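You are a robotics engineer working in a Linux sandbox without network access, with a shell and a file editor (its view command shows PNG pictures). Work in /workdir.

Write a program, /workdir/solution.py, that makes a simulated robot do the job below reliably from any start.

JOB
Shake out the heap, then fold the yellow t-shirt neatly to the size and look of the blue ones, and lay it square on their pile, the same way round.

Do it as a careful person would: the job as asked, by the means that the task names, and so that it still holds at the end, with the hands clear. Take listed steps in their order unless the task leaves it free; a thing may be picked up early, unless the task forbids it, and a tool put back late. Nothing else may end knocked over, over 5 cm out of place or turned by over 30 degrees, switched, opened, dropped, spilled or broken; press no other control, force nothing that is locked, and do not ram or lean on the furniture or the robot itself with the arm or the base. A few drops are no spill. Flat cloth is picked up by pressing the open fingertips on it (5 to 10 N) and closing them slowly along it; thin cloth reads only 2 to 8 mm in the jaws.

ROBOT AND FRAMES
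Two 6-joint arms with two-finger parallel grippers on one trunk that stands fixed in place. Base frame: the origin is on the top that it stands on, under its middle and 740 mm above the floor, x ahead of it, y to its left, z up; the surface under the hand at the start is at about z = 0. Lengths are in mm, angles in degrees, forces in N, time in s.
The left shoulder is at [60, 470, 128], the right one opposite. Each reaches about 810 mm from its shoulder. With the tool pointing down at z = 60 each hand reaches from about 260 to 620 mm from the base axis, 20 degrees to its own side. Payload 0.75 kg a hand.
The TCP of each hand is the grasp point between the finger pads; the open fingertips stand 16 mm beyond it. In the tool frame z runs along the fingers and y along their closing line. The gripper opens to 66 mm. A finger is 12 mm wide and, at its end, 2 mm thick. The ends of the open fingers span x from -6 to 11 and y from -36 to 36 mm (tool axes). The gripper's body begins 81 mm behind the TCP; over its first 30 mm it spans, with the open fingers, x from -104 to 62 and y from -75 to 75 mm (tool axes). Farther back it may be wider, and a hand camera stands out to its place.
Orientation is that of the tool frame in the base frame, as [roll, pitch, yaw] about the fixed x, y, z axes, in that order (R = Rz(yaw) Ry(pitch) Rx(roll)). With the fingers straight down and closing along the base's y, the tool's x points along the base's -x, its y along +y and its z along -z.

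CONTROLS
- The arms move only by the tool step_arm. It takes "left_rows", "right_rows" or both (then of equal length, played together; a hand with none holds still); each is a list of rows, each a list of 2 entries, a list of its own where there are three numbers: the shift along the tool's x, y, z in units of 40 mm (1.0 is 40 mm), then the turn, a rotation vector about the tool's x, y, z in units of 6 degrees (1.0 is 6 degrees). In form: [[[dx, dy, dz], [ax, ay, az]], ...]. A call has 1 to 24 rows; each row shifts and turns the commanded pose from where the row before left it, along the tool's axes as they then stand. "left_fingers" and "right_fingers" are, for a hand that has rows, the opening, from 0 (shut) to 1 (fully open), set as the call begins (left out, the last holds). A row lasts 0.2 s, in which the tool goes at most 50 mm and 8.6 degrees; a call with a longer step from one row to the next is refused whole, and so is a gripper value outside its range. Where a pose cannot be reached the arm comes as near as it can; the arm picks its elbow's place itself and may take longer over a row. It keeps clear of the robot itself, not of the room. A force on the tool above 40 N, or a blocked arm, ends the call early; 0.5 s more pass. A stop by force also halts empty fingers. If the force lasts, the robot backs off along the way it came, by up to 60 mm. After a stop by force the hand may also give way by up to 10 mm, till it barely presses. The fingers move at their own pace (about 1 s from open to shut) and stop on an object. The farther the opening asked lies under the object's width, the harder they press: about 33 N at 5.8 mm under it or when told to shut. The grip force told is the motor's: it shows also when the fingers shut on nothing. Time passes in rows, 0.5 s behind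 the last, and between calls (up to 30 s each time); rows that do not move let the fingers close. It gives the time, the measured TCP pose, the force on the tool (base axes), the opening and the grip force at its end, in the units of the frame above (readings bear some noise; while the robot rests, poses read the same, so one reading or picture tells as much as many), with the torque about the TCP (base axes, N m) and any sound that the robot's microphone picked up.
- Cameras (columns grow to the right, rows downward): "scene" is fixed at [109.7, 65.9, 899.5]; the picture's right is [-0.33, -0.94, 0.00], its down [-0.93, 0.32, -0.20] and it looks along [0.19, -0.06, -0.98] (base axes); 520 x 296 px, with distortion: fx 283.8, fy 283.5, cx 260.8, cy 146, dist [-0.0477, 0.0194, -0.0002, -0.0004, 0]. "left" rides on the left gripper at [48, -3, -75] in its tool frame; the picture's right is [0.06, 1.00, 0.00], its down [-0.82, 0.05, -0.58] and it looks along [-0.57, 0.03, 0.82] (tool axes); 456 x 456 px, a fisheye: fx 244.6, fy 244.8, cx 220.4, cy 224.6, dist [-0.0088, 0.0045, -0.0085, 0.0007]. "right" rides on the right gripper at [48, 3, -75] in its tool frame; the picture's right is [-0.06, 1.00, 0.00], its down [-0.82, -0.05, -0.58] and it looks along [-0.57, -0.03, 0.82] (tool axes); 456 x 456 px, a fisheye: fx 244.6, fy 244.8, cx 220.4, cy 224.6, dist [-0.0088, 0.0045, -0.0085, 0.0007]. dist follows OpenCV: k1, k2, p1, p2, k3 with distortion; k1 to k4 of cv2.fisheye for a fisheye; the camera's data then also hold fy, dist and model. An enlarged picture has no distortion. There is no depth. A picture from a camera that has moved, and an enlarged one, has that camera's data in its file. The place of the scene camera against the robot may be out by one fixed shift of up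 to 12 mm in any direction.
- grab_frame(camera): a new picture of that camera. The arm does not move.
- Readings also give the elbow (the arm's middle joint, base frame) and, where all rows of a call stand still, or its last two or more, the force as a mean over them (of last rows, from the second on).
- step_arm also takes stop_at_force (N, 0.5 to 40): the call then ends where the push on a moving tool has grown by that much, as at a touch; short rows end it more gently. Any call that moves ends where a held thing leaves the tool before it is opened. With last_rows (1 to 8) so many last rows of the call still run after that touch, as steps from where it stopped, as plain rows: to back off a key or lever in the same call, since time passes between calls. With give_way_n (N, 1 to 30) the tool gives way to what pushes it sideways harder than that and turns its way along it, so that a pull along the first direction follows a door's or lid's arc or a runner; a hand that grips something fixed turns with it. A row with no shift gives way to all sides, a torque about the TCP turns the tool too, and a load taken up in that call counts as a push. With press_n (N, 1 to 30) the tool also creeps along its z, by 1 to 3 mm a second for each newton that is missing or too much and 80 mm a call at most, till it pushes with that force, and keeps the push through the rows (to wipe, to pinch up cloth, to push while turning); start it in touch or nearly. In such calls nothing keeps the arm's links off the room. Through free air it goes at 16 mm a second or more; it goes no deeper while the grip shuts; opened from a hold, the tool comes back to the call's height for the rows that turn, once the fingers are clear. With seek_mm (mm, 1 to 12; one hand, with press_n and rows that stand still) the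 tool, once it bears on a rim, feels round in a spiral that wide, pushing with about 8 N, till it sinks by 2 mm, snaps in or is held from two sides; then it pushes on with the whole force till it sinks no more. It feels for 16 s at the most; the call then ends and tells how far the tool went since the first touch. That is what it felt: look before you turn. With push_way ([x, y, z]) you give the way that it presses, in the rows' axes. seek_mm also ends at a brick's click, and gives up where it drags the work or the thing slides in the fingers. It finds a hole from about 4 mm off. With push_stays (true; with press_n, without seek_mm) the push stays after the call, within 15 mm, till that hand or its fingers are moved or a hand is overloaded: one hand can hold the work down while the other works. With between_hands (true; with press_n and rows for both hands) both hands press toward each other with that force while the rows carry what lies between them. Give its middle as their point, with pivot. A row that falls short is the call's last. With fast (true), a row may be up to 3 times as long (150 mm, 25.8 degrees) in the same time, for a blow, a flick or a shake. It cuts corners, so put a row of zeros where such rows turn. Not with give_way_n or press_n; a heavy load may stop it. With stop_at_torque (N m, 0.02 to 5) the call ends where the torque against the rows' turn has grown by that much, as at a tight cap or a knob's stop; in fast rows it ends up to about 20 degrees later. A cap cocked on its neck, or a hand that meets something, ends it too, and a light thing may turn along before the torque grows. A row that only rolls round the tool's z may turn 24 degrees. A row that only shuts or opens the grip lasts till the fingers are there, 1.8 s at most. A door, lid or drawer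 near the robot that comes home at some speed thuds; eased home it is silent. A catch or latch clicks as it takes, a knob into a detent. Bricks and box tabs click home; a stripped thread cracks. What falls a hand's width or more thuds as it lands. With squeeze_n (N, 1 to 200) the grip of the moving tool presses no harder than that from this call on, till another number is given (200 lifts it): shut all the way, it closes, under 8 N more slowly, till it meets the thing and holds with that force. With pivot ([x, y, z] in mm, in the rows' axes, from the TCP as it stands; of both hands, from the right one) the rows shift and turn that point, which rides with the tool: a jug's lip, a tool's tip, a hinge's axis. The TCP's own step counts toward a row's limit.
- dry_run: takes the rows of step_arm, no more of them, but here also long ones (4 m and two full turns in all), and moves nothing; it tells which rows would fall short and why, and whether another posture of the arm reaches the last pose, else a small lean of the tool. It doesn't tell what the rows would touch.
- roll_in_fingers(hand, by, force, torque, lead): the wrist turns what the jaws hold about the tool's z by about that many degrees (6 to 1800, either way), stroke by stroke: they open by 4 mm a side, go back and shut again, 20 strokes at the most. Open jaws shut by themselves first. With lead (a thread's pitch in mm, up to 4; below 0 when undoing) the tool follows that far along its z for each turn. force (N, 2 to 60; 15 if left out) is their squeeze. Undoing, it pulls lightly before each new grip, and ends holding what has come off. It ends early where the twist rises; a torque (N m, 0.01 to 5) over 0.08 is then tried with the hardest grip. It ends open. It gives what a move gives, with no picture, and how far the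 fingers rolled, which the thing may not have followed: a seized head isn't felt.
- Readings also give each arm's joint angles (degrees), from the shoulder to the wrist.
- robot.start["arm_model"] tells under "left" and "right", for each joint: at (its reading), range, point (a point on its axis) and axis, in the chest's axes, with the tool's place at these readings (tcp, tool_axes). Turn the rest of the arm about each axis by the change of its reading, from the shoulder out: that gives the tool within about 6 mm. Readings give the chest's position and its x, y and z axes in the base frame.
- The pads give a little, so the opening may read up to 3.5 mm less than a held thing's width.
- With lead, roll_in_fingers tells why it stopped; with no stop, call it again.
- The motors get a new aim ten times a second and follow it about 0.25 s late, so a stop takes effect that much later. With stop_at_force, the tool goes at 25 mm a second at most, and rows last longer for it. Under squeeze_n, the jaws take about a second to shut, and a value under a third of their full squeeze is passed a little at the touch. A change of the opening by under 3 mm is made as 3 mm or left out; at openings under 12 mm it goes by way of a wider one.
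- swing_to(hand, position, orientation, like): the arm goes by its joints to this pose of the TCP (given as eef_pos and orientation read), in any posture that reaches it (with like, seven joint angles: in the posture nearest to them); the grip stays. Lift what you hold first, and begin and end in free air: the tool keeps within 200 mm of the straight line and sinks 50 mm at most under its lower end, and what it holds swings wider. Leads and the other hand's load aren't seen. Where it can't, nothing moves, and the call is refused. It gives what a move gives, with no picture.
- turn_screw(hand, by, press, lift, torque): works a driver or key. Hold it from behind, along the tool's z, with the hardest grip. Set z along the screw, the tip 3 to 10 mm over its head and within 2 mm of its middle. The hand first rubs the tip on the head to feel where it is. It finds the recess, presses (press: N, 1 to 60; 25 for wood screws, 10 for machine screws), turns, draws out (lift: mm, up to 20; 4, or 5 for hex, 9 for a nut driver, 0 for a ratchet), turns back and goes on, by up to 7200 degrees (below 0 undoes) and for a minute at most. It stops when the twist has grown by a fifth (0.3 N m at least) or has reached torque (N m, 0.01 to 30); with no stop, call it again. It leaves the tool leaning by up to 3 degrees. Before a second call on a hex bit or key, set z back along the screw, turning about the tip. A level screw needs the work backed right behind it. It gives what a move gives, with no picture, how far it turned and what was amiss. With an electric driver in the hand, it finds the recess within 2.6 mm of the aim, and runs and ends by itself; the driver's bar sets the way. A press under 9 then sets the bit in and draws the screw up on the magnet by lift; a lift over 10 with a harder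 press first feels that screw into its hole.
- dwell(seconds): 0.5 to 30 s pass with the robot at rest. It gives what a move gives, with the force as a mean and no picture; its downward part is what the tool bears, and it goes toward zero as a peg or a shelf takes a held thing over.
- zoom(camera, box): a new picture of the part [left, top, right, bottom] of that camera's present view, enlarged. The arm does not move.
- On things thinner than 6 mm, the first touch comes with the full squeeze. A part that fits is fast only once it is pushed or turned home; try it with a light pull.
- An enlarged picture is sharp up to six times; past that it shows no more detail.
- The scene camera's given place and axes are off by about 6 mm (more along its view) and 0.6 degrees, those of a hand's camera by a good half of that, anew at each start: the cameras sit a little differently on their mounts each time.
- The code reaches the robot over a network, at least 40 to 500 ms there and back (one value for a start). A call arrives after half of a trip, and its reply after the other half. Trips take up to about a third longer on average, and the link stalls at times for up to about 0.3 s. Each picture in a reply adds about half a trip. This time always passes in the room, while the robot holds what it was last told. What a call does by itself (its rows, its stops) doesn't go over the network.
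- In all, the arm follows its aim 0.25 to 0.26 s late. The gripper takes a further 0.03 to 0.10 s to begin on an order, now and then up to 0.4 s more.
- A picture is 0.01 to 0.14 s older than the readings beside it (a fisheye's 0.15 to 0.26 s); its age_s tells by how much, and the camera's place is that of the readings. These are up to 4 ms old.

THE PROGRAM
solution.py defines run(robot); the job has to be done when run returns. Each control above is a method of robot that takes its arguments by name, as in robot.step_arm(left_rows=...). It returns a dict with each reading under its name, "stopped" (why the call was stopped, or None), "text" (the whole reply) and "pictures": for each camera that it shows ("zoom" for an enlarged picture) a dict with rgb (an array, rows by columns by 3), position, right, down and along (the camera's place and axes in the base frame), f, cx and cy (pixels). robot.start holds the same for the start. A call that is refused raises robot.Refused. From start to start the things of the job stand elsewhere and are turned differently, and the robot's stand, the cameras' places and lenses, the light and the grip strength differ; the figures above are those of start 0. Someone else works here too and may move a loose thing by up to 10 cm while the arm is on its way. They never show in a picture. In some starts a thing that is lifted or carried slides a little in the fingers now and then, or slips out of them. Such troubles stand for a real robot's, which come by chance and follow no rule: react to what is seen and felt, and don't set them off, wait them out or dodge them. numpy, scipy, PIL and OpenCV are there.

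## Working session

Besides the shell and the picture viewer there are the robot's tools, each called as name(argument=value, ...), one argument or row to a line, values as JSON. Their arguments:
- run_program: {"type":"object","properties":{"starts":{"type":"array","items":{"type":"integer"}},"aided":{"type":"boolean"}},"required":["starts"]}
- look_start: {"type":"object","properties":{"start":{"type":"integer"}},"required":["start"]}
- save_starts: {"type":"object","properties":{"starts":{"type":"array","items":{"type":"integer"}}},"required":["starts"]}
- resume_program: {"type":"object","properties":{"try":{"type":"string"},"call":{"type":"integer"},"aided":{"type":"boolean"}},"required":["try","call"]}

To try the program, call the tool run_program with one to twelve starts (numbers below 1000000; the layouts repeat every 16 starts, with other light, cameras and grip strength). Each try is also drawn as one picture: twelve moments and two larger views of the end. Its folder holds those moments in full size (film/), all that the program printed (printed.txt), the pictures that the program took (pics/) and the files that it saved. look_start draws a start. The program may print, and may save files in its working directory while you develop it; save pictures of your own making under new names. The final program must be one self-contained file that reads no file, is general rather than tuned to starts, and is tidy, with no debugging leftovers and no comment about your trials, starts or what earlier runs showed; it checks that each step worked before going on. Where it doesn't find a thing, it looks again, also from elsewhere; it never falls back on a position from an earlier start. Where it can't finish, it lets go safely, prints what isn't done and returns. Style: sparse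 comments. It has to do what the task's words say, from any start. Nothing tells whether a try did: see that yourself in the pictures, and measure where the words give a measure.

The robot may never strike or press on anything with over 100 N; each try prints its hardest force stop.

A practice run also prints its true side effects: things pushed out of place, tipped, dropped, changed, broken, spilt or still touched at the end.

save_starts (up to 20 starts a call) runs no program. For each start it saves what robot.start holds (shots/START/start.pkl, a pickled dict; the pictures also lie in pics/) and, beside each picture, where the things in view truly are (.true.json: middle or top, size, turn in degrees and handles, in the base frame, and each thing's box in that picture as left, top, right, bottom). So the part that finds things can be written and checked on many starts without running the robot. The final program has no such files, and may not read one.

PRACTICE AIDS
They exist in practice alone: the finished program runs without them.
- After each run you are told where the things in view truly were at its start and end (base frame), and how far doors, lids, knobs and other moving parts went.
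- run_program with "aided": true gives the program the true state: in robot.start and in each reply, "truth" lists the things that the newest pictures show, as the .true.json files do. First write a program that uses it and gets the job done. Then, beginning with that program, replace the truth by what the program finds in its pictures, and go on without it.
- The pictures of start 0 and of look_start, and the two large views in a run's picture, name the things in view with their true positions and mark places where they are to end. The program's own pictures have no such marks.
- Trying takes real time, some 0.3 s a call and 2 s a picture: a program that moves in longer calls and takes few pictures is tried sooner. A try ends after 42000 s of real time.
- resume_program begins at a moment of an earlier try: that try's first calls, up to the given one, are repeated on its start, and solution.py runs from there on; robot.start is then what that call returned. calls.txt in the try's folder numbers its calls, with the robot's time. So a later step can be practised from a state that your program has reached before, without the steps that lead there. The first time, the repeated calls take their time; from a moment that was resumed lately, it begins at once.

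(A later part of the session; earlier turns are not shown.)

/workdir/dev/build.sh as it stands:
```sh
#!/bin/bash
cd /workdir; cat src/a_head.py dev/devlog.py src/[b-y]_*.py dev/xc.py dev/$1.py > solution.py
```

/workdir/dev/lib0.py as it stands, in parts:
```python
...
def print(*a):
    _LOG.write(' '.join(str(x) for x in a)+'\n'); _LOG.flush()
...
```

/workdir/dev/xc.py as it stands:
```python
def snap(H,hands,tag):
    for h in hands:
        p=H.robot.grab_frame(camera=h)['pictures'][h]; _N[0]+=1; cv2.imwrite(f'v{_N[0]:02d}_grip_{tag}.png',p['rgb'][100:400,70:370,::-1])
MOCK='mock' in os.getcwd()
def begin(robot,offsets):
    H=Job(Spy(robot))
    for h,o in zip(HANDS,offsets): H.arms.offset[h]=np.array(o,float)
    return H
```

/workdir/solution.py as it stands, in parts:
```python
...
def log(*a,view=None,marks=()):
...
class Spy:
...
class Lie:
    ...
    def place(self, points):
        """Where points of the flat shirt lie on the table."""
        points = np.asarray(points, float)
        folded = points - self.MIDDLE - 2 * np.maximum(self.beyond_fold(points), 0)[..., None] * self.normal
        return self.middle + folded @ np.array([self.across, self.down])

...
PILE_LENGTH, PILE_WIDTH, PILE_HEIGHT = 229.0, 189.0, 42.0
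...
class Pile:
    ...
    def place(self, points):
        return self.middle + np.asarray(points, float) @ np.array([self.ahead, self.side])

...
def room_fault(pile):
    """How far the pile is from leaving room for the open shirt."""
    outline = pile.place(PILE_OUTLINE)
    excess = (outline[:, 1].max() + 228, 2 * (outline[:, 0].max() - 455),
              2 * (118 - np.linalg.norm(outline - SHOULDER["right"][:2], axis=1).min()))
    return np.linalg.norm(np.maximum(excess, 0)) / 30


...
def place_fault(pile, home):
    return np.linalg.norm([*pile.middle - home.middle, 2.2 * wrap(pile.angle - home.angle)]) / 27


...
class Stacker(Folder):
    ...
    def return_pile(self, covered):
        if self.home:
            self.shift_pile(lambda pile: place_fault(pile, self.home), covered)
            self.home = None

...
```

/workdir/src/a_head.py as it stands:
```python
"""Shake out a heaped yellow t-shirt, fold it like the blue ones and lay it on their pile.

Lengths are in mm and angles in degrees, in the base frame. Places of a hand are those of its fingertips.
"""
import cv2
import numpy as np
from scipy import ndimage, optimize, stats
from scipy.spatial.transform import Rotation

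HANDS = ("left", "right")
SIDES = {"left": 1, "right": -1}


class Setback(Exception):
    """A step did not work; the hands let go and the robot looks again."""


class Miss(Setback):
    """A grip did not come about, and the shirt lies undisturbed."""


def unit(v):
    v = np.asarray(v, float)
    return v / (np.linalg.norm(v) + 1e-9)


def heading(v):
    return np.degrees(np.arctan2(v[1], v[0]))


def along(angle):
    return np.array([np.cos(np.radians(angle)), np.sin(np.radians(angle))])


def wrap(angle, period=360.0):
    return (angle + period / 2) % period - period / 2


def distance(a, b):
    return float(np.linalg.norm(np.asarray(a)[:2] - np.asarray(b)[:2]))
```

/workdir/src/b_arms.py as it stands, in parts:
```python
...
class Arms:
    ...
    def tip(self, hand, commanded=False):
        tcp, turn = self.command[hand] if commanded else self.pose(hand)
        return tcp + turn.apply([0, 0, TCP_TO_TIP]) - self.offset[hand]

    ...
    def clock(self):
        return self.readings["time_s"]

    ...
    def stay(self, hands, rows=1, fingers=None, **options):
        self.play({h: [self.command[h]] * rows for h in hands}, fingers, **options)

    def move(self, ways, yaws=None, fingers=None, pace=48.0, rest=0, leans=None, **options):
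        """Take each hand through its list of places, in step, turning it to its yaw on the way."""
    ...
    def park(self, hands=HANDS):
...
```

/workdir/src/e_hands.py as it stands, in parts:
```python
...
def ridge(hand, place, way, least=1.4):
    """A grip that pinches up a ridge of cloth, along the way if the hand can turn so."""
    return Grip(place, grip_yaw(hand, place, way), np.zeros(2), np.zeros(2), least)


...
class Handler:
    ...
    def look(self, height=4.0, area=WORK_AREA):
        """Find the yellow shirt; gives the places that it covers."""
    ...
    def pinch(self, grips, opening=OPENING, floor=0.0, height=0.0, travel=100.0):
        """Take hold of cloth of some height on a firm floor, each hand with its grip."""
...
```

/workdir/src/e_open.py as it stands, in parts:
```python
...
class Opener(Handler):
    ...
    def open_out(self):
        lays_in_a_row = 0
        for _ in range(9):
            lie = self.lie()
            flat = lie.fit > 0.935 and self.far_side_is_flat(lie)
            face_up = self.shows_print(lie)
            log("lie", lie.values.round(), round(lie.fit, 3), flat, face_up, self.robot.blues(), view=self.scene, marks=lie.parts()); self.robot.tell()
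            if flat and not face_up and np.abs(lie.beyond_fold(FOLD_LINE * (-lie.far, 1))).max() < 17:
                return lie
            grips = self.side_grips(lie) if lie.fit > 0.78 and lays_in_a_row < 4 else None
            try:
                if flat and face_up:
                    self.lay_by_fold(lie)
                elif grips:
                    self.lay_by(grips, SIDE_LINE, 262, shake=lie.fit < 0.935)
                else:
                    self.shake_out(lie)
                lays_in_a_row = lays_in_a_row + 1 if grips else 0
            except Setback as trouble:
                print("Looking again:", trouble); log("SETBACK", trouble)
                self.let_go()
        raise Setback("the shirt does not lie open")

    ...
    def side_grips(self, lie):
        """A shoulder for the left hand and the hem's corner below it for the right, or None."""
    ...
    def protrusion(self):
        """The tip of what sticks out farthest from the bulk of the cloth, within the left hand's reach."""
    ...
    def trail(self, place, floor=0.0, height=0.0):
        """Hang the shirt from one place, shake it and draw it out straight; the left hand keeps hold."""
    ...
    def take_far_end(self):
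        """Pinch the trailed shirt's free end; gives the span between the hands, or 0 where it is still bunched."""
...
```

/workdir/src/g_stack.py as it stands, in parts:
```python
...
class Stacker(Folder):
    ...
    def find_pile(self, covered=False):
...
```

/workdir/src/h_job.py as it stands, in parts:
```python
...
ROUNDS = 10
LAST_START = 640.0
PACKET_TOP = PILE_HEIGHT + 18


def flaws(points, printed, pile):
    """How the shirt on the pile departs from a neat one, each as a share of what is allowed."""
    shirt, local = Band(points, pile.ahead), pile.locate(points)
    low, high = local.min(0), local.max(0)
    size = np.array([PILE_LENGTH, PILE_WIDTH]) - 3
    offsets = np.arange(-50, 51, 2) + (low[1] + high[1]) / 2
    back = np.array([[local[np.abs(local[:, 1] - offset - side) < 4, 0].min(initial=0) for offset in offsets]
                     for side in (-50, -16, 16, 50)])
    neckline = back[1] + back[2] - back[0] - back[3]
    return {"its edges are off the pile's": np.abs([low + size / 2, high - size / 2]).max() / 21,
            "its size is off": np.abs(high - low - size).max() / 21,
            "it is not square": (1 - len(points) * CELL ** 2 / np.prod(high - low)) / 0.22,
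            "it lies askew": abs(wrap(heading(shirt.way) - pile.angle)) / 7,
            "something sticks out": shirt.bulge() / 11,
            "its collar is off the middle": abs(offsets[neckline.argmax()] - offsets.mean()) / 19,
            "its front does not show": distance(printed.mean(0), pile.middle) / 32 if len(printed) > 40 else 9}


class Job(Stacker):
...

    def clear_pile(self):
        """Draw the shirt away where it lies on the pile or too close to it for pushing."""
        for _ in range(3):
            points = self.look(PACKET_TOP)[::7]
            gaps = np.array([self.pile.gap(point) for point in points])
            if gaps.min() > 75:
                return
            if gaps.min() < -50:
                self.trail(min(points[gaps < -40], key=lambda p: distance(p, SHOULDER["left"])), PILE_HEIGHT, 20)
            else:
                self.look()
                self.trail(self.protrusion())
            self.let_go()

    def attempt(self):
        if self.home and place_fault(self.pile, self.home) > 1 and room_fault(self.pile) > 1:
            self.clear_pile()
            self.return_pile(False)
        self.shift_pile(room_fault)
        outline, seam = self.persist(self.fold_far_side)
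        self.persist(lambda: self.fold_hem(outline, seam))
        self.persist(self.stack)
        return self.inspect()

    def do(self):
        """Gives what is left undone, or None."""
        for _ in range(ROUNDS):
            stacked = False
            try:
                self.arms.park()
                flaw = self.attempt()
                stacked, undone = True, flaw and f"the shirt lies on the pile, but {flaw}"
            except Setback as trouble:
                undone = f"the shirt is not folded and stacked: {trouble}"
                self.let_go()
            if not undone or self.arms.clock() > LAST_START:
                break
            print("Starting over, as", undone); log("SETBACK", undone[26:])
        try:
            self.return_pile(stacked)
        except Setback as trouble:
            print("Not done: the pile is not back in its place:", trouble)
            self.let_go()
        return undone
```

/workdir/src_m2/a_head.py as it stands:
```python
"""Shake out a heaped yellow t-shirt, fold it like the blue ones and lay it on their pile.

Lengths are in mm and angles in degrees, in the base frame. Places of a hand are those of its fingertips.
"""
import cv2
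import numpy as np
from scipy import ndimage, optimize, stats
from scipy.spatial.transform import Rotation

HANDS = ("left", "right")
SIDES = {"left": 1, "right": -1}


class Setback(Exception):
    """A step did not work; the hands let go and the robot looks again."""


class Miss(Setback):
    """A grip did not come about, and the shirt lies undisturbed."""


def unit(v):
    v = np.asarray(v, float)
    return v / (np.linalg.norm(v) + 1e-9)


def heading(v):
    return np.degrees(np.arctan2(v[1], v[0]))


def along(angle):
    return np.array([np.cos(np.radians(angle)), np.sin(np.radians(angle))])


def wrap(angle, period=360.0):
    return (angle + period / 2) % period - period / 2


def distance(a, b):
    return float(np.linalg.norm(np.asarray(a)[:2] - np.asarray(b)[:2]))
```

```bash
cd /workdir && python3 - <<'EOF'
def sub(path, old, new, count=1):
    s=open(path).read(); assert old in s, (path, old); open(path,'w').write(s.replace(old,new,count))
p='src/h_job.py'
sub(p,'''LAST_START = 640.0
PACKET_TOP = PILE_HEIGHT + 18
''','''ROUND_TIME = 250.0
PACKET_TOP = PILE_HEIGHT + 18
# The bounds of a shirt that lies square on the pile, as the scene camera sees them.
NEAT_BOUNDS = np.array([(-113, -94), (122, 94)])
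''')
sub(p,'''    size = np.array([PILE_LENGTH, PILE_WIDTH]) - 3
''','''    errors = np.array([low, high]) - NEAT_BOUNDS
''')
sub(p,'''np.abs([low + size / 2, high - size / 2]).max() / 21''','''np.abs(errors).max() / 20''')
sub(p,'''np.abs(high - low - size).max() / 21''','''np.abs(errors[1] - errors[0]).max() / 21''')
sub(p,'''distance(printed.mean(0), pile.middle) / 32''','''distance(printed.mean(0), pile.place((12, 0))) / 28''')
sub(p,'''    def clear_pile(self):
        """Draw the shirt away where it lies on the pile or too close to it for pushing."""''','''    def clear_pile(self):
        """Draw the shirt away where it lies on the pile or in the way of pushing it."""''')
sub(p,'''if gaps.min() > 75:''','''if gaps.min() > (75 if room_fault(self.pile) > 1 else -20):''')
sub(p,'''        if self.home and place_fault(self.pile, self.home) > 1 and room_fault(self.pile) > 1:
            self.clear_pile()
            self.return_pile(False)
''','''        if self.pile:
            self.clear_pile()
''')
sub(p,'self.arms.clock() > LAST_START','self.arms.clock() > TIME_LIMIT - ROUND_TIME')
p='src/e_open.py'
sub(p,'''            grips = self.side_grips(lie) if''','''            if self.arms.clock() > TIME_LIMIT:
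                break
            grips = self.side_grips(lie) if''')
sub('src/a_head.py','''SIDES = {"left": 1, "right": -1}
''','''SIDES = {"left": 1, "right": -1}
TIME_LIMIT = 1000.0
''')
EOF
cat > dev/x16.py <<'EOF'
TIME_LIMIT=320.0; ROUND_TIME=30.0
def run(robot):
    undone=Job(Spy(robot)).do(); log("END",undone); print("END",undone)
EOF
bash dev/build.sh x16 && python3 -m pyflakes solution.py; python3 dev/mock.py 12 14:12:1 14:12:3 14:12:7 14:12:10 30:0:14 30:0:17 30:0:17 30:0:17 30:0:19 30:0:20 30:0:20 30:0:20 30:0:20 30:0:20 30:0:20 30:4:28 30:4:28 30:0:10 30:0:14 30:0:17 30:0:17 30:0:17 30:0:19 30:0:20 30:0:20 30:0:20 30:0:20 30:0:20 30:0:20 30:0:28; grep -v "^  " tmp/mock_start12/log.txt | cut -c1-150
```

```text
Gripping again: the right hand has not got all the cloth
Gripping again: the right hand has not got all the cloth
Gripping again: the left hand has not got all the cloth
Gripping again: the left hand has not got all the cloth
Starting over, as the shirt lies on the pile, but its edges are off the pile's
END the shirt is not folded and stacked: the shirt does not lie open
mock done 147 calls 335 s; cpu 3.4
<v01> lie [179. -91. 199. 180.   0.] 0.432 False False [([323.0, -369.0, 31.0], -18.0), ([313.0, -370.0, 10.0], -21.0)]
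<v02> sight left [127. -36.] [0. 0.] 1.0 [0. 0. 3.]
<v03> rope [206.  86.] 442
<v04> sight right [206.  86.] [0. 0.] 1.0 [0. 0. 3.]
<v05> lie [138.  81. 225.  44.  37.] 0.802 False True [([323.0, -369.0, 31.0], -18.0), ([313.0, -370.0, 10.0], -21.0)]
<v06> lay [340.  96.] [ 106. -131.] 326
<v07> sight left [340.  96.] [0. 0.] 1.0 [0.  0.  1.5]
<v08> sight right [ 106. -131.] [0. 0.] 1.0 [0.  0.  1.5]
<v09> lie [195.  77. 263.  16. 159.] 0.964 True False [([323.0, -369.0, 31.0], -18.0), ([313.0, -370.0, 10.0], -21.0)]
<v10> lay [353. 214.] [ 308. -144.] 360
<v11> sight left [353. 214.] [0. 0.] 1.0 [0.  0.  0.8]
<v12> sight right [ 308. -144.] [0. 0.] 1.0 [0.  0.  0.8]
<v13> lie [224.  33. 271.   3.  81.] 0.974 True False [([310.0, -349.0, 31.0], 3.0), ([298.0, -355.0, 10.0], 1.0)]
<v14> sight left [441. 148.] [0. 0.] 1.0 [0.  0.  0.4]
<v15> sight right [ 382. -159.] [0. 0.] 1.0 [0.  0.  0.4]
<v16> strip 439 [182, 165, 142] 2.2 -1
<v17> sight right [ 232. -173.] [0. 0.] 1.0 [0.  0.  0.4]
SETBACK the right hand has not got all the cloth
<v18> strip 439 [182, 165, 142] 2.2 -1
<v19> sight right [ 224. -173.] [0. 0.] 1.0 [0.  0.  0.4]
SETBACK the right hand has not got all the cloth
<v20> strip 439 [182, 165, 142] 2.2 -1
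<v21> sight right [ 232. -173.] [0. 0.] 1.0 [0.  0.  0.4]
<v22> dragged [224. 148.] -79
<v23> half 217 [182, 165] 2.1 -79
push 90 180 35
<v24> half 217 [182, 165] 2.1 -79
<v25> sight left [198. -30.] [0. 0.] 1.0 [0.  0.  0.2]
<v26> sight right [318.   1.] [0. 0.] 1.0 [0.  0.  0.4]
SETBACK the left hand has not got all the cloth
<v27> half 217 [182, 165] 2.1 -79
<v28> half 217 [182, 165] 2.1 -79
<v29> sight left [198. -30.] [0. 0.] 1.0 [0.  0.  0.2]
<v30> sight right [318.   1.] [0. 0.] 1.0 [0.  0.  0.4]
SETBACK the left hand has not got all the cloth
<v31> half 217 [182, 165] 2.1 -79
<v32> half 217 [182, 165] 2.1 -79
<v33> sight left [198. -30.] [0. 0.] 1.0 [0.  0.  0.2]
<v34> sight right [318.   1.] [0. 0.] 1.0 [0.  0.  0.4]
<v37> laid [3.19 2.3  1.37 2.52 0.53 1.05 1.81] [([269.0, -168.0, 31.0], 1.0), ([259.0, -171.0, 10.0], -2.0)]
SETBACK , but its edges are off the pile's
<v38> sight left [ 252. -160.] [0. 0.] 1.0 [0.  0.  0.2]
<v39> sight left [ 252. -160.] [0. 0.] 1.0 [0.  0.  0.2]
<v40> sight left [ 276. -154.] [0. 0.] 1.0 [0.  0.  0.2]
push 270 96 -13
<v41> lie [310.  33. 269. 180.   0.] 0.857 False False [([310.0, -349.0, 31.0], 3.0), ([298.0, -355.0, 10.0], 1.0)]
push 270 90 -20
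END the shirt is not folded and stacked: the shirt does not lie open
python3.13: No module named pyflakes
```

```bash
cd /workdir && cat > dev/x17.py <<'EOF'
def run(robot):
    H=Job(Spy(robot)); H.arms.park(); H.find_pile(); H.look(); place=H.protrusion(); centre=H.scene.places[H.cloth].mean(0)
    try:
        H.pinch({"left": ridge("left", place, heading(place - centre))}, travel=140)
        H.arms.move({"left":[(*place,50)]})
    except Setback as e: log("SETBACK",e)
EOF
bash dev/build.sh x17
```

```text
(no output)
```

run_program(
  starts=[0,1,2,3,4,5,6,7],
  aided=true,
)

```text
start 0: the program ran to its end; ended at 17 s after 12 calls; force stops 0; side effects: small tee is still touched; picture: runs/033_start0/film.png
truly, at the start (base frame, mm): yellow t-shirt middle [224.0, 17.0, 32.0], its own corners (two of the hem, then the upper outer ends) [[220.0, 96.0, 1.0], [228.0, 24.0, 1.0], [126.0, -32.0, 1.0], [301.0, 72.0, 1.0]], the middle of its top edge [202.0, -67.0, 5.0], 21% lying open; folded blue t-shirt middle [310.0, -349.0, 31.0], turned 93.0 degrees; folded blue t-shirt middle [298.0, -355.0, 10.0], turned 91.0 degrees
truly, at the end (base frame, mm): yellow t-shirt middle [222.0, 18.0, 33.0], its own corners (two of the hem, then the upper outer ends) [[220.0, 96.0, 1.0], [227.0, 23.0, 1.0], [127.0, -26.0, 40.0], [301.0, 72.0, 1.0]], the middle of its top edge [201.0, -68.0, 5.0], 20% lying open; folded blue t-shirt middle [310.0, -349.0, 31.0], turned 93.0 degrees; folded blue t-shirt middle [298.0, -355.0, 10.0], turned 91.0 degrees

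start 1: the program ran to its end; ended at 14 s after 11 calls; force stops 0; side effects: small tee is still touched; picture: runs/033_start1/film.png
truly, at the start (base frame, mm): yellow t-shirt middle [252.0, -30.0, 35.0], its own corners (two of the hem, then the upper outer ends) [[208.0, -23.0, 1.0], [258.0, -3.0, 2.0], [368.0, -21.0, 1.0], [212.0, -88.0, 1.0]], the middle of its top edge [282.0, -31.0, 56.0], 18% lying open; folded blue t-shirt middle [339.0, -425.0, 31.0], turned 81.0 degrees; folded blue t-shirt middle [329.0, -422.0, 10.0], turned 79.0 degrees
truly, at the end (base frame, mm): yellow t-shirt middle [252.0, -31.0, 35.0], its own corners (two of the hem, then the upper outer ends) [[208.0, -23.0, 1.0], [258.0, -3.0, 2.0], [374.0, -9.0, 26.0], [212.0, -88.0, 1.0]], the middle of its top edge [285.0, -32.0, 53.0], 18% lying open; folded blue t-shirt middle [339.0, -425.0, 31.0], turned 81.0 degrees; folded blue t-shirt middle [329.0, -422.0, 10.0], turned 79.0 degrees

start 2: the program ran to its end; ended at 18 s after 16 calls; force stops 0; side effects: small tee is still touched; picture: runs/033_start2/film.png
truly, at the start (base frame, mm): yellow t-shirt middle [274.0, -33.0, 32.0], its own corners (two of the hem, then the upper outer ends) [[270.0, 46.0, 1.0], [278.0, -26.0, 1.0], [176.0, -82.0, 1.0], [351.0, 22.0, 1.0]], the middle of its top edge [252.0, -117.0, 5.0], 21% lying open; folded blue t-shirt middle [305.0, -359.0, 31.0], turned 115.0 degrees; folded blue t-shirt middle [298.0, -365.0, 10.0], turned 112.0 degrees
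truly, at the end (base frame, mm): yellow t-shirt middle [272.0, -32.0, 32.0], its own corners (two of the hem, then the upper outer ends) [[270.0, 46.0, 1.0], [277.0, -27.0, 1.0], [174.0, -77.0, 36.0], [351.0, 22.0, 1.0]], the middle of its top edge [251.0, -118.0, 5.0], 20% lying open; folded blue t-shirt middle [305.0, -359.0, 31.0], turned 115.0 degrees; folded blue t-shirt middle [298.0, -365.0, 10.0], turned 112.0 degrees

start 3: the program ran to its end; ended at 15 s after 11 calls; force stops 0; side effects: small tee is still touched; picture: runs/033_start3/film.png
truly, at the start (base frame, mm): yellow t-shirt middle [224.0, 17.0, 32.0], its own corners (two of the hem, then the upper outer ends) [[220.0, 96.0, 1.0], [228.0, 24.0, 1.0], [126.0, -32.0, 1.0], [301.0, 72.0, 1.0]], the middle of its top edge [202.0, -67.0, 5.0], 21% lying open; folded blue t-shirt middle [325.0, -299.0, 31.0], turned 111.0 degrees; folded blue t-shirt middle [317.0, -307.0, 10.0], turned 108.0 degrees
truly, at the end (base frame, mm): yellow t-shirt middle [224.0, 17.0, 33.0], its own corners (two of the hem, then the upper outer ends) [[220.0, 96.0, 1.0], [225.0, 22.0, 1.0], [127.0, -34.0, 1.0], [301.0, 72.0, 1.0]], the middle of its top edge [202.0, -67.0, 5.0], 20% lying open; folded blue t-shirt middle [325.0, -299.0, 31.0], turned 111.0 degrees; folded blue t-shirt middle [317.0, -307.0, 10.0], turned 108.0 degrees

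start 4: the program ran to its end; ended at 17 s after 11 calls; force stops 0; side effects: small tee is still touched; picture: runs/033_start4/film.png
truly, at the start (base frame, mm): yellow t-shirt middle [202.0, 20.0, 35.0], its own corners (two of the hem, then the upper outer ends) [[158.0, 27.0, 1.0], [208.0, 47.0, 2.0], [318.0, 29.0, 1.0], [162.0, -38.0, 1.0]], the middle of its top edge [232.0, 19.0, 56.0], 18% lying open; folded blue t-shirt middle [308.0, -346.0, 31.0], turned 117.0 degrees; folded blue t-shirt middle [302.0, -351.0, 10.0], turned 114.0 degrees
truly, at the end (base frame, mm): yellow t-shirt middle [202.0, 19.0, 36.0], its own corners (two of the hem, then the upper outer ends) [[158.0, 27.0, 1.0], [208.0, 47.0, 2.0], [325.0, 32.0, 29.0], [162.0, -38.0, 1.0]], the middle of its top edge [233.0, 19.0, 54.0], 18% lying open; folded blue t-shirt middle [308.0, -346.0, 31.0], turned 117.0 degrees; folded blue t-shirt middle [302.0, -351.0, 10.0], turned 114.0 degrees

start 5: the program ran to its end; ended at 16 s after 11 calls; force stops 0; side effects: small tee is still touched; picture: runs/033_start5/film.png
truly, at the start (base frame, mm): yellow t-shirt middle [202.0, 20.0, 35.0], its own corners (two of the hem, then the upper outer ends) [[158.0, 27.0, 1.0], [208.0, 47.0, 2.0], [318.0, 29.0, 1.0], [162.0, -38.0, 1.0]], the middle of its top edge [232.0, 19.0, 56.0], 18% lying open; folded blue t-shirt middle [330.0, -344.0, 31.0], turned 85.0 degrees; folded blue t-shirt middle [320.0, -343.0, 10.0], turned 83.0 degrees
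truly, at the end (base frame, mm): yellow t-shirt middle [202.0, 19.0, 35.0], its own corners (two of the hem, then the upper outer ends) [[158.0, 27.0, 1.0], [208.0, 47.0, 2.0], [323.0, 34.0, 26.0], [162.0, -38.0, 1.0]], the middle of its top edge [234.0, 19.0, 54.0], 18% lying open; folded blue t-shirt middle [330.0, -344.0, 31.0], turned 85.0 degrees; folded blue t-shirt middle [320.0, -343.0, 10.0], turned 83.0 degrees

start 6: the program ran to its end; ended at 15 s after 12 calls; force stops 0; side effects: small tee is still touched; picture: runs/033_start6/film.png
truly, at the start (base frame, mm): yellow t-shirt middle [228.0, 20.0, 35.0], its own corners (two of the hem, then the upper outer ends) [[272.0, 13.0, 1.0], [222.0, -7.0, 2.0], [112.0, 10.0, 1.0], [268.0, 78.0, 1.0]], the middle of its top edge [198.0, 21.0, 56.0], 18% lying open; folded blue t-shirt middle [305.0, -332.0, 31.0], turned 66.0 degrees; folded blue t-shirt middle [296.0, -337.0, 10.0], turned 64.0 degrees
truly, at the end (base frame, mm): yellow t-shirt middle [226.0, 23.0, 34.0], its own corners (two of the hem, then the upper outer ends) [[272.0, 13.0, 1.0], [222.0, -7.0, 2.0], [98.0, 22.0, 30.0], [268.0, 78.0, 1.0]], the middle of its top edge [189.0, 27.0, 51.0], 18% lying open; folded blue t-shirt middle [305.0, -332.0, 31.0], turned 66.0 degrees; folded blue t-shirt middle [296.0, -337.0, 10.0], turned 64.0 degrees

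start 7: the program ran to its end; ended at 16 s after 12 calls; force stops 0; side effects: small tee is still touched; picture: runs/033_start7/film.png
truly, at the start (base frame, mm): yellow t-shirt middle [256.0, -27.0, 32.0], its own corners (two of the hem, then the upper outer ends) [[260.0, -106.0, 1.0], [252.0, -34.0, 1.0], [354.0, 22.0, 1.0], [179.0, -82.0, 1.0]], the middle of its top edge [278.0, 57.0, 5.0], 21% lying open; folded blue t-shirt middle [304.0, -425.0, 31.0], turned 100.0 degrees; folded blue t-shirt middle [293.0, -437.0, 10.0], turned 98.0 degrees
truly, at the end (base frame, mm): yellow t-shirt middle [257.0, -27.0, 32.0], its own corners (two of the hem, then the upper outer ends) [[260.0, -106.0, 1.0], [252.0, -34.0, 1.0], [350.0, 28.0, 32.0], [179.0, -82.0, 1.0]], the middle of its top edge [279.0, 58.0, 5.0], 20% lying open; folded blue t-shirt middle [304.0, -425.0, 31.0], turned 100.0 degrees; folded blue t-shirt middle [293.0, -437.0, 10.0], turned 98.0 degrees
```

```bash
cd /workdir; for d in runs/033_*; do echo $d; tail -6 $d/log.txt | cut -c1-150; done
```

```text
runs/033_start0
  [7 t=8.7 +18] 4r  L[138 -33  31] F[ 0 -1  2] w40.0 g0.1 
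  [8 t=10.2 +20] 4r P L[138 -34  18] F[ 0 -1  3] w40.0 g0.1 
  [9 t=11.4 +21] 3r P L[138 -36  16] F[1 0 8] w39.8 g0.1 
  [10 t=12.7 +18] 3r P L[138 -36  16] F[0 0 7] w39.8 g0.2 
  [11 t=15.6 +43] 5r P L[138 -37  16] F[ 2 -5 10] w4.2 g33.0 
  [12 t=16.7 +21] 2r  L[135 -28  46] F[ 0 -1 -2] w4.2 g33.5 
runs/033_start1
<v02> sight left [363. -31.] [  1.67007721 -11.88321682] 0.914 [0. 0. 3.]
  [7 t=8.2 +5] 4r  L[362 -19  34] F[1 0 3] w40.0 g0.2 
  [8 t=9.5 +22] 4r P L[362 -20  23] F[ 1 -1  3] w40.0 g0.0 
  [9 t=10.7 +12] 3r P L[362 -20  20] F[ 5 -6 12] w40.3 g0.2 
  [10 t=13.3 +37] 5r P L[363 -20  20] F[ 2 -5  9] w3.2 g33.4 
  [11 t=14.3 +16] 2r  L[357 -14  46] F[ 0  0 -3] w3.1 g32.8 
runs/033_start2
<v03> sight left [191. -74.] [18.70371356 15.68984063] 0.964 [0. 0. 3.]
  [12 t=11.4 +6] 2r  L[174 -89  33] F[1 0 2] w40.0 g0.0 
  [13 t=12.8 +18] 4r P L[174 -90  23] F[0 0 4] w40.0 g0.0 
  [14 t=14.0 +20] 3r P L[175 -91  22] F[ 0 -1  6] w39.8 g0.0 
  [15 t=16.7 +40] 5r P L[175 -92  22] F[1 1 8] w4.6 g19.8 
  [16 t=17.7 +17] 2r  L[172 -82  43] F[ 1  0 -4] w4.5 g19.8 
runs/033_start3
<v02> sight left [126.  30.] [-1.57857142  8.09370819] 0.966 [0. 0. 3.]
  [7 t=8.5 +15] 3r  L[130  21  32] F[ 1 -2  3] w40.1 g0.0 
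  [8 t=10.0 +24] 4r P L[130  21  20] F[ 0 -1  3] w40.1 g0.1 
  [9 t=11.8 +23] 3r P L[131  18  19] F[ 1 -4 11] w39.1 g0.0 
  [10 t=13.9 +30] 5r P L[131  19  19] F[ 2 -4  7] w4.0 g20.6 
  [11 t=15.1 +13] 2r  L[126  30  50] F[-1  0 -4] w4.0 g21.2 
runs/033_start4
<v02> sight left [308.  33.] [-0.06980963 -3.99939078] 0.954 [0. 0. 3.]
  [7 t=9.6 +7] 3r  L[308  37  26] F[ 3 -5  0] w40.0 g0.1 
  [8 t=11.2 +17] 4r P L[309  36  21] F[0 0 2] w40.0 g0.0 
  [9 t=12.7 +24] 3r P L[309  35  19] F[-1  1  9] w40.3 g0.7 
  [10 t=15.1 +38] 5r P L[311  35  18] F[ 3 -2 10] w3.5 g24.0 
  [11 t=16.4 +20] 2r  L[304  42  48] F[ 0 -2 -3] w3.5 g23.7 
runs/033_start5
<v02> sight left [315.  34.] [4. 6.] 0.929 [0. 0. 3.]
  [7 t=9.6 +8] 4r  L[310  26  33] F[1 0 2] w39.9 g0.0 
  [8 t=11.2 +14] 4r P L[310  26  22] F[ 1 -1  3] w39.9 g0.1 
  [9 t=12.7 +24] 3r P L[311  25  20] F[0 0 9] w40.3 g0.6 
  [10 t=14.9 +37] 5r P L[311  26  19] F[0 4 8] w4.0 g20.9 
  [11 t=16.1 +19] 2r  L[306  32  46] F[ 0 -1 -4] w3.6 g20.7 
runs/033_start6
<v02> sight left [142.  17.] [17.55664398  8.93108349] 0.985 [0. 0. 3.]
  [8 t=8.7 +25] 5r  L[124   7  32] F[ 1 -2  2] w40.0 g0.0 
  [9 t=10.2 +19] 4r P L[124   7  21] F[ 1 -2  3] w40.0 g0.1 
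  [10 t=11.4 +17] 3r P L[125   5  18] F[1 0 9] w39.8 g0.1 
  [11 t=13.7 +36] 5r P L[125   3  18] F[ 1 -3  9] w3.4 g33.4 
  [12 t=14.7 +15] 2r  L[123  17  47] F[-1  0 -4] w3.4 g33.1 
runs/033_start7
  [7 t=8.2 +8] 3r  L[360  31  28] F[ 5 -4  1] w40.1 g0.0 
  [8 t=9.6 +15] 4r P L[361  30  23] F[ 1 -1  2] w40.1 g0.1 
  [9 t=10.9 +23] 3r P L[362  29  21] F[0 0 8] w40.1 g0.4 
  [10 t=12.1 +17] 3r P L[362  28  20] F[1 0 9] w40.1 g0.9 
  [11 t=14.4 +41] 5r P L[361  29  20] F[-2  4  8] w4.1 g28.0 
  [12 t=15.5 +18] 2r  L[357  35  44] F[ 0  1 -3] w3.7 g27.6 
```

```bash
cd /workdir && grep -h -E "5r P" runs/030_start{0,3,5,7}/log.txt | cut -c1-150 | head -40; grep -m2 -E "5r P.* g([0-9]|1[0-3])\.[0-9]" runs/03[02]_*/log.txt | cut -c1-170
```

```text
  [11 t=15.6 +81] 5r P L[138 -38  16] F[0 4 7] w4.5 g32.5 
  [21 t=42.5 +206] 5r P R[187  93  17] F[-1 -4  8] w3.1 g11.1 
  [34 t=69.8 +59] 5r P L[414  41  15] F[1 0 9] w2.2 g32.4 R[  87 -125   17] F[ 1  3 10] w2.8 g33.6 
  [47 t=101.4 +183] 5r P L[338 209  17] F[ 2 -2  9] w3.4 g12.4 R[ 295 -176   18] F[1 0 8] w3.1 g32.8 
  [59 t=123.6 +36] 5r P L[431 154  16] F[-4  4  3] w1.7 g33.0 R[ 359 -169   18] F[6 5 6] w2.5 g33.4 
  [70 t=148.4 +31] 5r P R[ 221 -165   21] F[-1 -6  4] w5.0 g32.7 
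  [92 t=189.4 +41] 5r P L[181 -26  26] F[  2 -11   6] w5.0 g33.2 R[312  19  20] F[ -7 -12   5] w6.2 g32.9 
  [10 t=13.7 +75] 5r P L[269  99  21] F[1 0 9] w4.8 g21.4 
  [24 t=40.0 +97] 5r P L[434 476  19] F[0 0 7] w6.1 g12.2 
  [36 t=69.9 +180] 5r P R[324 107  15] F[2 1 8] w3.6 g6.8 
  [48 t=97.2 +45] 5r P L[ 120 -131   20] F[ 2 -8  8] w4.0 g20.9 
  [57 t=117.7 +49] 5r P R[294   8  16] F[2 3 9] w2.3 g21.0 
  [71 t=149.2 +117] 5r P L[411  67  20] F[ 1 -1  8] w2.9 g6.3 R[ 116 -126   16] F[0 1 8] w3.0 g21.2 
  [84 t=179.1 +109] 5r P L[376 234  19] F[ 0 -1  8] w4.0 g6.8 R[ 333 -153   17] F[0 1 8] w3.6 g6.0 
  [96 t=206.2 +61] 5r P L[379 236  18] F[-2  0  9] w4.4 g5.5 R[ 407 -106   16] F[2 1 8] w3.0 g3.1 
  [109 t=236.0 +48] 5r P L[374 237  19] F[-1  0  8] w3.2 g20.7 R[ 304 -153   16] F[1 0 8] w2.5 g8.7 
  [120 t=262.3 +49] 5r P L[437 171  19] F[ 3 -2  8] w4.2 g6.7 
  [129 t=283.6 +20] 5r P R[266  71  15] F[-4 -6  7] w2.7 g20.9 
  [10 t=14.6 +66] 5r P L[312  25  19] F[0 2 7] w4.0 g21.3 
  [19 t=40.2 +180] 5r P R[344  21  19] F[3 6 8] w3.3 g9.7 
  [33 t=77.8 +159] 5r P L[394  83  18] F[ 2 -3 10] w3.6 g7.1 R[ 105 -112   19] F[1 1 8] w3.6 g21.5 
  [46 t=108.9 +162] 5r P L[362 181  18] F[-3  2  8] w4.0 g6.9 R[ 292 -174   19] F[1 1 8] w4.6 g6.3 
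  [58 t=132.5 +31] 5r P L[458 132  18] F[1 1 5] w0.0 g16.5 R[ 382 -165   18] F[6 3 6] w2.0 g20.8 
  [68 t=148.9 +33] 5r P L[452 132  18] F[-1  4  5] w2.3 g21.3 R[ 392 -164   18] F[6 5 6] w2.3 g21.3 
  [79 t=170.1 +37] 5r P R[ 252 -164   22] F[-2 -6  4] w4.6 g21.1 
  [115 t=234.6 +28] 5r P L[172 -56  53] F[  5 -12   9] w0.0 g15.1 R[327 -38  46] F[-10 -10   5] w0.0 g16.5 
  [133 t=263.6 +22] 5r P L[154 -82  53] F[  2 -12   8] w0.0 g16.0 R[334 -94  46] F[-6 -8  4] w0.0 g15.7 
  [10 t=14.7 +75] 5r P L[360  28  19] F[ 3 -3  9] w4.4 g28.3 
  [21 t=37.1 +69] 5r P R[353  71  19] F[-2 -4  8] w3.4 g27.9 
  [35 t=68.8 +169] 5r P L[393 108  19] F[-2  3  7] w3.7 g9.0 R[ 107 -112   17] F[0 2 8] w3.7 g28.2 
  [48 t=96.8 +79] 5r P L[360 200  19] F[0 0 8] w3.1 g28.5 R[ 291 -158   17] F[2 2 7] w3.7 g27.5 
  [60 t=119.2 +32] 5r P L[464 147  19] F[2 0 6] w2.0 g27.8 R[ 386 -160   17] F[6 5 5] w2.0 g28.3 
  [70 t=138.0 +37] 5r P R[ 251 -159   22] F[-1 -5  5] w3.7 g27.9 
  [92 t=174.6 +45] 5r P L[197  14  22] F[  1 -10   6] w5.1 g28.0 R[338  56  38] F[-10 -15   6] w5.1 g27.7 
runs/030_start0/log.txt:  [21 t=42.5 +206] 5r P R[187  93  17] F[-1 -4  8] w3.1 g11.1 
runs/030_start0/log.txt:  [47 t=101.4 +183] 5r P L[338 209  17] F[ 2 -2  9] w3.4 g12.4 R[ 295 -176   18] F[1 0 8] w3.1 g32.8 
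runs/030_start1/log.txt:  [21 t=36.8 +202] 5r P R[264  64  21] F[2 4 8] w3.3 g9.2 
runs/030_start1/log.txt:  [35 t=67.2 +151] 5r P L[395 103  18] F[ 1 -1  9] w3.8 g12.2 R[  89 -121   18] F[-1  1  9] w2.4 g32.7 
runs/030_start10/log.txt:  [19 t=38.3 +186] 5r P R[259  45  19] F[1 3 8] w3.6 g13.6 
runs/030_start10/log.txt:  [33 t=70.3 +154] 5r P L[378  84  21] F[-2  2  9] w2.6 g7.7 R[ 105 -119   18] F[0 4 8] w3.1 g32.7 
runs/030_start11/log.txt:  [44 t=104.6 +175] 5r P L[340 199  18] F[-1 -2  8] w4.6 g6.2 R[ 302 -177   18] F[-3 -1 10] w4.6 g5.5 
runs/030_start2/log.txt:  [53 t=94.7 +168] 5r P L[382 169  19] F[ 2 -2  7] w4.6 g5.6 R[ 332 -167   19] F[0 2 8] w3.4 g19.7 
runs/030_start2/log.txt:  [66 t=122.4 +146] 5r P L[376 163  19] F[ 1 -2  9] w3.8 g5.0 R[ 354 -193   19] F[-1  1  7] w3.8 g19.9 
runs/030_start3/log.txt:  [24 t=40.0 +97] 5r P L[434 476  19] F[0 0 7] w6.1 g12.2 
runs/030_start3/log.txt:  [36 t=69.9 +180] 5r P R[324 107  15] F[2 1 8] w3.6 g6.8 
runs/030_start4/log.txt:  [19 t=41.4 +219] 5r P R[314  39  20] F[2 4 8] w3.8 g7.7 
runs/030_start4/log.txt:  [32 t=75.3 +172] 5r P L[388  84  18] F[-3  3  7] w2.6 g5.6 R[ 100 -136   20] F[0 0 8] w3.8 g24.4 
runs/030_start5/log.txt:  [19 t=40.2 +180] 5r P R[344  21  19] F[3 6 8] w3.3 g9.7 
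runs/030_start5/log.txt:  [33 t=77.8 +159] 5r P L[394  83  18] F[ 2 -3 10] w3.6 g7.1 R[ 105 -112   19] F[1 1 8] w3.6 g21.5 
runs/030_start6/log.txt:  [35 t=66.8 +162] 5r P L[386  63  17] F[ 3 -4  9] w3.3 g33.2 R[ 108 -129   19] F[0 0 8] w4.0 g9.8 
runs/030_start6/log.txt:  [49 t=99.3 +180] 5r P L[351 175  17] F[1 0 8] w3.8 g8.1 R[ 319 -183   18] F[0 0 7] w3.1 g33.4 
runs/030_start7/log.txt:  [35 t=68.8 +169] 5r P L[393 108  19] F[-2  3  7] w3.7 g9.0 R[ 107 -112   17] F[0 2 8] w3.7 g28.2 
runs/030_start8/log.txt:  [34 t=64.7 +165] 5r P L[373  64  19] F[-2  3  8] w4.2 g9.7 R[  82 -142   22] F[-2  0  9] w3.1 g31.2 
runs/030_start8/log.txt:  [49 t=98.0 +153] 5r P L[378 220  19] F[1 0 7] w3.7 g8.6 R[ 307 -147   21] F[0 0 7] w3.7 g11.5 
runs/030_start9/log.txt:  [34 t=67.5 +149] 5r P L[367 119  18] F[-2  2  8] w3.2 g9.8 R[ 107 -153   17] F[0 1 8] w3.2 g25.9 
runs/030_start9/log.txt:  [47 t=98.2 +169] 5r P L[352 200  18] F[-2  2  8] w3.8 g8.5 R[ 311 -192   19] F[-2 -1  8] w4.1 g7.8 
runs/032_start12/log.txt:  [10 t=20.9 +152] 5r P L[130 -31  22] F[1 3 8] w5.0 g10.0 
runs/032_start12/log.txt:  [49 t=120.6 +75] 5r P L[359 147  19] F[1 0 9] w3.4 g12.5 
runs/032_start13/log.txt:  [36 t=70.7 +86] 5r P L[381  81  18] F[ 3 -3  9] w3.6 g7.3 R[ 112 -127   13] F[-1  1  8] w3.3 g29.0 
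runs/032_start13/log.txt:  [62 t=121.6 +139] 5r P L[345 169  18] F[-1 -1  7] w3.8 g8.5 
runs/032_start14/log.txt:  [34 t=72.8 +69] 5r P L[ 117 -134   22] F[-2 12  8] w4.6 g5.9 
runs/032_start14/log.txt:  [78 t=171.1 +105] 5r P L[404  81  19] F[-1  2  8] w3.8 g6.7 R[ 116 -137   16] F[0 3 8] w2.7 g20.7 
runs/032_start15/log.txt:  [34 t=68.9 +95] 5r P L[370  59  20] F[-2  2  9] w3.6 g6.7 R[  97 -141   20] F[1 2 8] w3.2 g31.8 
runs/032_start15/log.txt:  [60 t=119.9 +102] 5r P L[353 191  20] F[-1 -1  8] w3.6 g13.3 
runs/032_start16/log.txt:  [35 t=67.4 +92] 5r P L[432  55  15] F[ 2 -1  7] w3.9 g10.4 R[ 129 -128   18] F[0 1 8] w3.1 g28.7 
runs/032_start16/log.txt:  [65 t=119.1 +108] 5r P L[361 146  16] F[ 1 -2  8] w3.9 g7.3 
runs/032_start17/log.txt:  [28 t=53.8 +119] 5r P R[229  42  21] F[2 6 9] w4.0 g7.9 
runs/032_start17/log.txt:  [42 t=87.7 +79] 5r P L[354  82  18] F[ 2 -2  8] w3.8 g7.9 R[  66 -140   18] F[-1  2  8] w2.5 g23.4 
runs/032_start18/log.txt:  [51 t=94.0 +104] 5r P L[353 151  19] F[-2  2  8] w4.1 g5.6 
runs/032_start18/log.txt:  [64 t=119.9 +111] 5r P L[368 163  18] F[ 0 -2  8] w3.6 g8.9 R[ 350 -163   19] F[1 0 9] w3.6 g4.1 
runs/032_start19/log.txt:  [43 t=88.6 +104] 5r P L[422  41  20] F[ 2 -3  8] w4.0 g8.6 R[ 126 -130   17] F[-1  2  8] w3.7 g27.0 
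runs/032_start19/log.txt:  [58 t=124.4 +113] 5r P L[413 112  19] F[ 3 -4  8] w3.7 g8.7 R[ 326 -230   17] F[0 2 8] w2.8 g27.0 
runs/032_start20/log.txt:  [20 t=36.9 +116] 5r P R[337  18  20] F[4 4 8] w3.0 g11.7 
runs/032_start20/log.txt:  [34 t=68.5 +109] 5r P L[376  97  17] F[-4  4  8] w3.3 g11.3 R[ 123 -145   18] F[ 2 -1  8] w2.7 g32.6 
runs/032_start21/log.txt:  [19 t=41.4 +113] 5r P R[249  55  20] F[2 6 9] w3.8 g4.6 
runs/032_start21/log.txt:  [33 t=76.1 +81] 5r P L[401  89  18] F[ 2 -2  8] w4.4 g5.7 R[ 111 -108   18] F[-1  2  8] w2.9 g22.2 
runs/032_start22/log.txt:  [43 t=87.0 +121] 5r P R[336  34  20] F[0 1 8] w3.1 g10.1 
runs/032_start22/log.txt:  [57 t=117.0 +111] 5r P L[403  84  17] F[ 2 -1  9] w2.9 g7.9 R[ 125 -130   18] F[ 0 -1  7] w3.4 g31.1 
runs/032_start24/log.txt:  [28 t=53.7 +108] 5r P R[337  63  24] F[1 4 9] w4.6 g8.2 
runs/032_start24/log.txt:  [42 t=86.4 +81] 5r P L[375  91  19] F[-4  5  8] w3.5 g11.4 R[ 118 -124   22] F[0 1 8] w4.6 g9.1 
```

```bash
cd /workdir && cat > dev/x17.py <<'EOF'
def run(robot):
    H=Job(Spy(robot)); H.arms.park(); H.find_pile(); H.look(); A=H.arms
    try:
        H.trail(H.protrusion())
        H.take_far_end()
        A.stay(["right"],2,0.0)
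        if A.readings["right_grip_force"]<15: A.stay(["right"],2,0.0,squeeze_n=200)
        A.move({"right":[A.tip("right")+(0,0,40)]})
    except Setback as e: log("SETBACK",e)
EOF
bash dev/build.sh x17
```

```text
(no output)
```

run_program(
  starts=[0,1,4,5,10,20,21],
  aided=true,
)

```text
start 0: the program ran to its end; ended at 46 s after 24 calls; force stops 0; side effects: small tee is still touched; picture: runs/034_start0/film.png
truly, at the start (base frame, mm): yellow t-shirt middle [224.0, 17.0, 32.0], its own corners (two of the hem, then the upper outer ends) [[220.0, 96.0, 1.0], [228.0, 24.0, 1.0], [126.0, -32.0, 1.0], [301.0, 72.0, 1.0]], the middle of its top edge [202.0, -67.0, 5.0], 21% lying open; folded blue t-shirt middle [310.0, -349.0, 31.0], turned 93.0 degrees; folded blue t-shirt middle [298.0, -355.0, 10.0], turned 91.0 degrees
truly, at the end (base frame, mm): yellow t-shirt middle [345.0, 251.0, 17.0], its own corners (two of the hem, then the upper outer ends) [[173.0, 79.0, 32.0], [406.0, 164.0, 2.0], [411.0, 467.0, 38.0], [295.0, 88.0, 1.0]], the middle of its top edge [392.0, 303.0, 2.0], 38% lying open

start 1: the program ran to its end; ended at 41 s after 24 calls; force stops 0; side effects: small tee is still touched; picture: runs/034_start1/film.png
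truly, at the start (base frame, mm): yellow t-shirt middle [252.0, -30.0, 35.0], its own corners (two of the hem, then the upper outer ends) [[208.0, -23.0, 1.0], [258.0, -3.0, 2.0], [368.0, -21.0, 1.0], [212.0, -88.0, 1.0]], the middle of its top edge [282.0, -31.0, 56.0], 18% lying open; folded blue t-shirt middle [339.0, -425.0, 31.0], turned 81.0 degrees; folded blue t-shirt middle [329.0, -422.0, 10.0], turned 79.0 degrees
truly, at the end (base frame, mm): yellow t-shirt middle [307.0, 273.0, 12.0], its own corners (two of the hem, then the upper outer ends) [[294.0, 41.0, 17.0], [228.0, 226.0, 19.0], [432.0, 476.0, 27.0], [226.0, 122.0, 1.0]], the middle of its top edge [380.0, 317.0, 2.0], 38% lying open

start 4: the program ran to its end; ended at 49 s after 25 calls; force stops 0; side effects: small tee is still touched; picture: runs/034_start4/film.png
truly, at the start (base frame, mm): yellow t-shirt middle [202.0, 20.0, 35.0], its own corners (two of the hem, then the upper outer ends) [[158.0, 27.0, 1.0], [208.0, 47.0, 2.0], [318.0, 29.0, 1.0], [162.0, -38.0, 1.0]], the middle of its top edge [232.0, 19.0, 56.0], 18% lying open; folded blue t-shirt middle [308.0, -346.0, 31.0], turned 117.0 degrees; folded blue t-shirt middle [302.0, -351.0, 10.0], turned 114.0 degrees
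truly, at the end (base frame, mm): yellow t-shirt middle [330.0, 263.0, 12.0], its own corners (two of the hem, then the upper outer ends) [[361.0, -1.0, 18.0], [234.0, 218.0, 24.0], [436.0, 460.0, 27.0], [259.0, 131.0, 1.0]], the middle of its top edge [383.0, 327.0, 3.0], 42% lying open; folded blue t-shirt middle [308.0, -346.0, 31.0], turned 117.0 degrees; folded blue t-shirt middle [302.0, -351.0, 10.0], turned 114.0 degrees

start 5: the program ran to its end; ended at 39 s after 21 calls; force stops 0; side effects: small tee is still touched; picture: runs/034_start5/film.png
truly, at the start (base frame, mm): yellow t-shirt middle [202.0, 20.0, 35.0], its own corners (two of the hem, then the upper outer ends) [[158.0, 27.0, 1.0], [208.0, 47.0, 2.0], [318.0, 29.0, 1.0], [162.0, -38.0, 1.0]], the middle of its top edge [232.0, 19.0, 56.0], 18% lying open; folded blue t-shirt middle [330.0, -344.0, 31.0], turned 85.0 degrees; folded blue t-shirt middle [320.0, -343.0, 10.0], turned 83.0 degrees
truly, at the end (base frame, mm): yellow t-shirt middle [311.0, 253.0, 17.0], its own corners (two of the hem, then the upper outer ends) [[308.0, 8.0, 40.0], [217.0, 202.0, 20.0], [428.0, 458.0, 32.0], [234.0, 124.0, 1.0]], the middle of its top edge [373.0, 315.0, 2.0], 33% lying open; folded blue t-shirt middle [330.0, -344.0, 31.0], turned 85.0 degrees; folded blue t-shirt middle [320.0, -343.0, 10.0], turned 83.0 degrees

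start 10: the program ran to its end; ended at 45 s after 25 calls; force stops 0; side effects: small tee is still touched; picture: runs/034_start10/film.png
truly, at the start (base frame, mm): yellow t-shirt middle [202.0, 20.0, 35.0], its own corners (two of the hem, then the upper outer ends) [[158.0, 27.0, 1.0], [208.0, 47.0, 2.0], [318.0, 29.0, 1.0], [162.0, -38.0, 1.0]], the middle of its top edge [232.0, 19.0, 56.0], 18% lying open; folded blue t-shirt middle [283.0, -318.0, 31.0], turned 118.0 degrees; folded blue t-shirt middle [276.0, -323.0, 10.0], turned 115.0 degrees
truly, at the end (base frame, mm): yellow t-shirt middle [296.0, 254.0, 14.0], its own corners (two of the hem, then the upper outer ends) [[247.0, 13.0, 26.0], [214.0, 202.0, 29.0], [421.0, 451.0, 29.0], [225.0, 120.0, 1.0]], the middle of its top edge [380.0, 302.0, 2.0], 35% lying open; folded blue t-shirt middle [283.0, -318.0, 31.0], turned 118.0 degrees; folded blue t-shirt middle [276.0, -323.0, 10.0], turned 115.0 degrees

start 20: the program ran to its end; ended at 35 s after 22 calls; force stops 0; side effects: small tee is still touched; picture: runs/034_start20/film.png
truly, at the start (base frame, mm): yellow t-shirt middle [202.0, 20.0, 35.0], its own corners (two of the hem, then the upper outer ends) [[158.0, 27.0, 1.0], [208.0, 47.0, 2.0], [318.0, 29.0, 1.0], [162.0, -38.0, 1.0]], the middle of its top edge [232.0, 19.0, 56.0], 18% lying open; folded blue t-shirt middle [308.0, -346.0, 31.0], turned 117.0 degrees; folded blue t-shirt middle [302.0, -351.0, 10.0], turned 114.0 degrees
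truly, at the end (base frame, mm): yellow t-shirt middle [316.0, 254.0, 12.0], its own corners (two of the hem, then the upper outer ends) [[341.0, -5.0, 33.0], [235.0, 204.0, 22.0], [435.0, 460.0, 27.0], [226.0, 123.0, 1.0]], the middle of its top edge [369.0, 312.0, 2.0], 45% lying open; folded blue t-shirt middle [308.0, -346.0, 31.0], turned 117.0 degrees; folded blue t-shirt middle [302.0, -351.0, 10.0], turned 114.0 degrees

start 21: the program ran to its end; ended at 40 s after 21 calls; force stops 0; side effects: small tee is still touched; picture: runs/034_start21/film.png
truly, at the start (base frame, mm): yellow t-shirt middle [202.0, 20.0, 35.0], its own corners (two of the hem, then the upper outer ends) [[158.0, 27.0, 1.0], [208.0, 47.0, 2.0], [318.0, 29.0, 1.0], [162.0, -38.0, 1.0]], the middle of its top edge [232.0, 19.0, 56.0], 18% lying open; folded blue t-shirt middle [330.0, -344.0, 31.0], turned 85.0 degrees; folded blue t-shirt middle [320.0, -343.0, 10.0], turned 83.0 degrees
truly, at the end (base frame, mm): yellow t-shirt middle [315.0, 252.0, 14.0], its own corners (two of the hem, then the upper outer ends) [[249.0, 16.0, 28.0], [226.0, 204.0, 22.0], [439.0, 457.0, 28.0], [254.0, 122.0, 2.0]], the middle of its top edge [389.0, 310.0, 2.0], 33% lying open; folded blue t-shirt middle [330.0, -344.0, 31.0], turned 85.0 degrees; folded blue t-shirt middle [320.0, -343.0, 10.0], turned 83.0 degrees
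```

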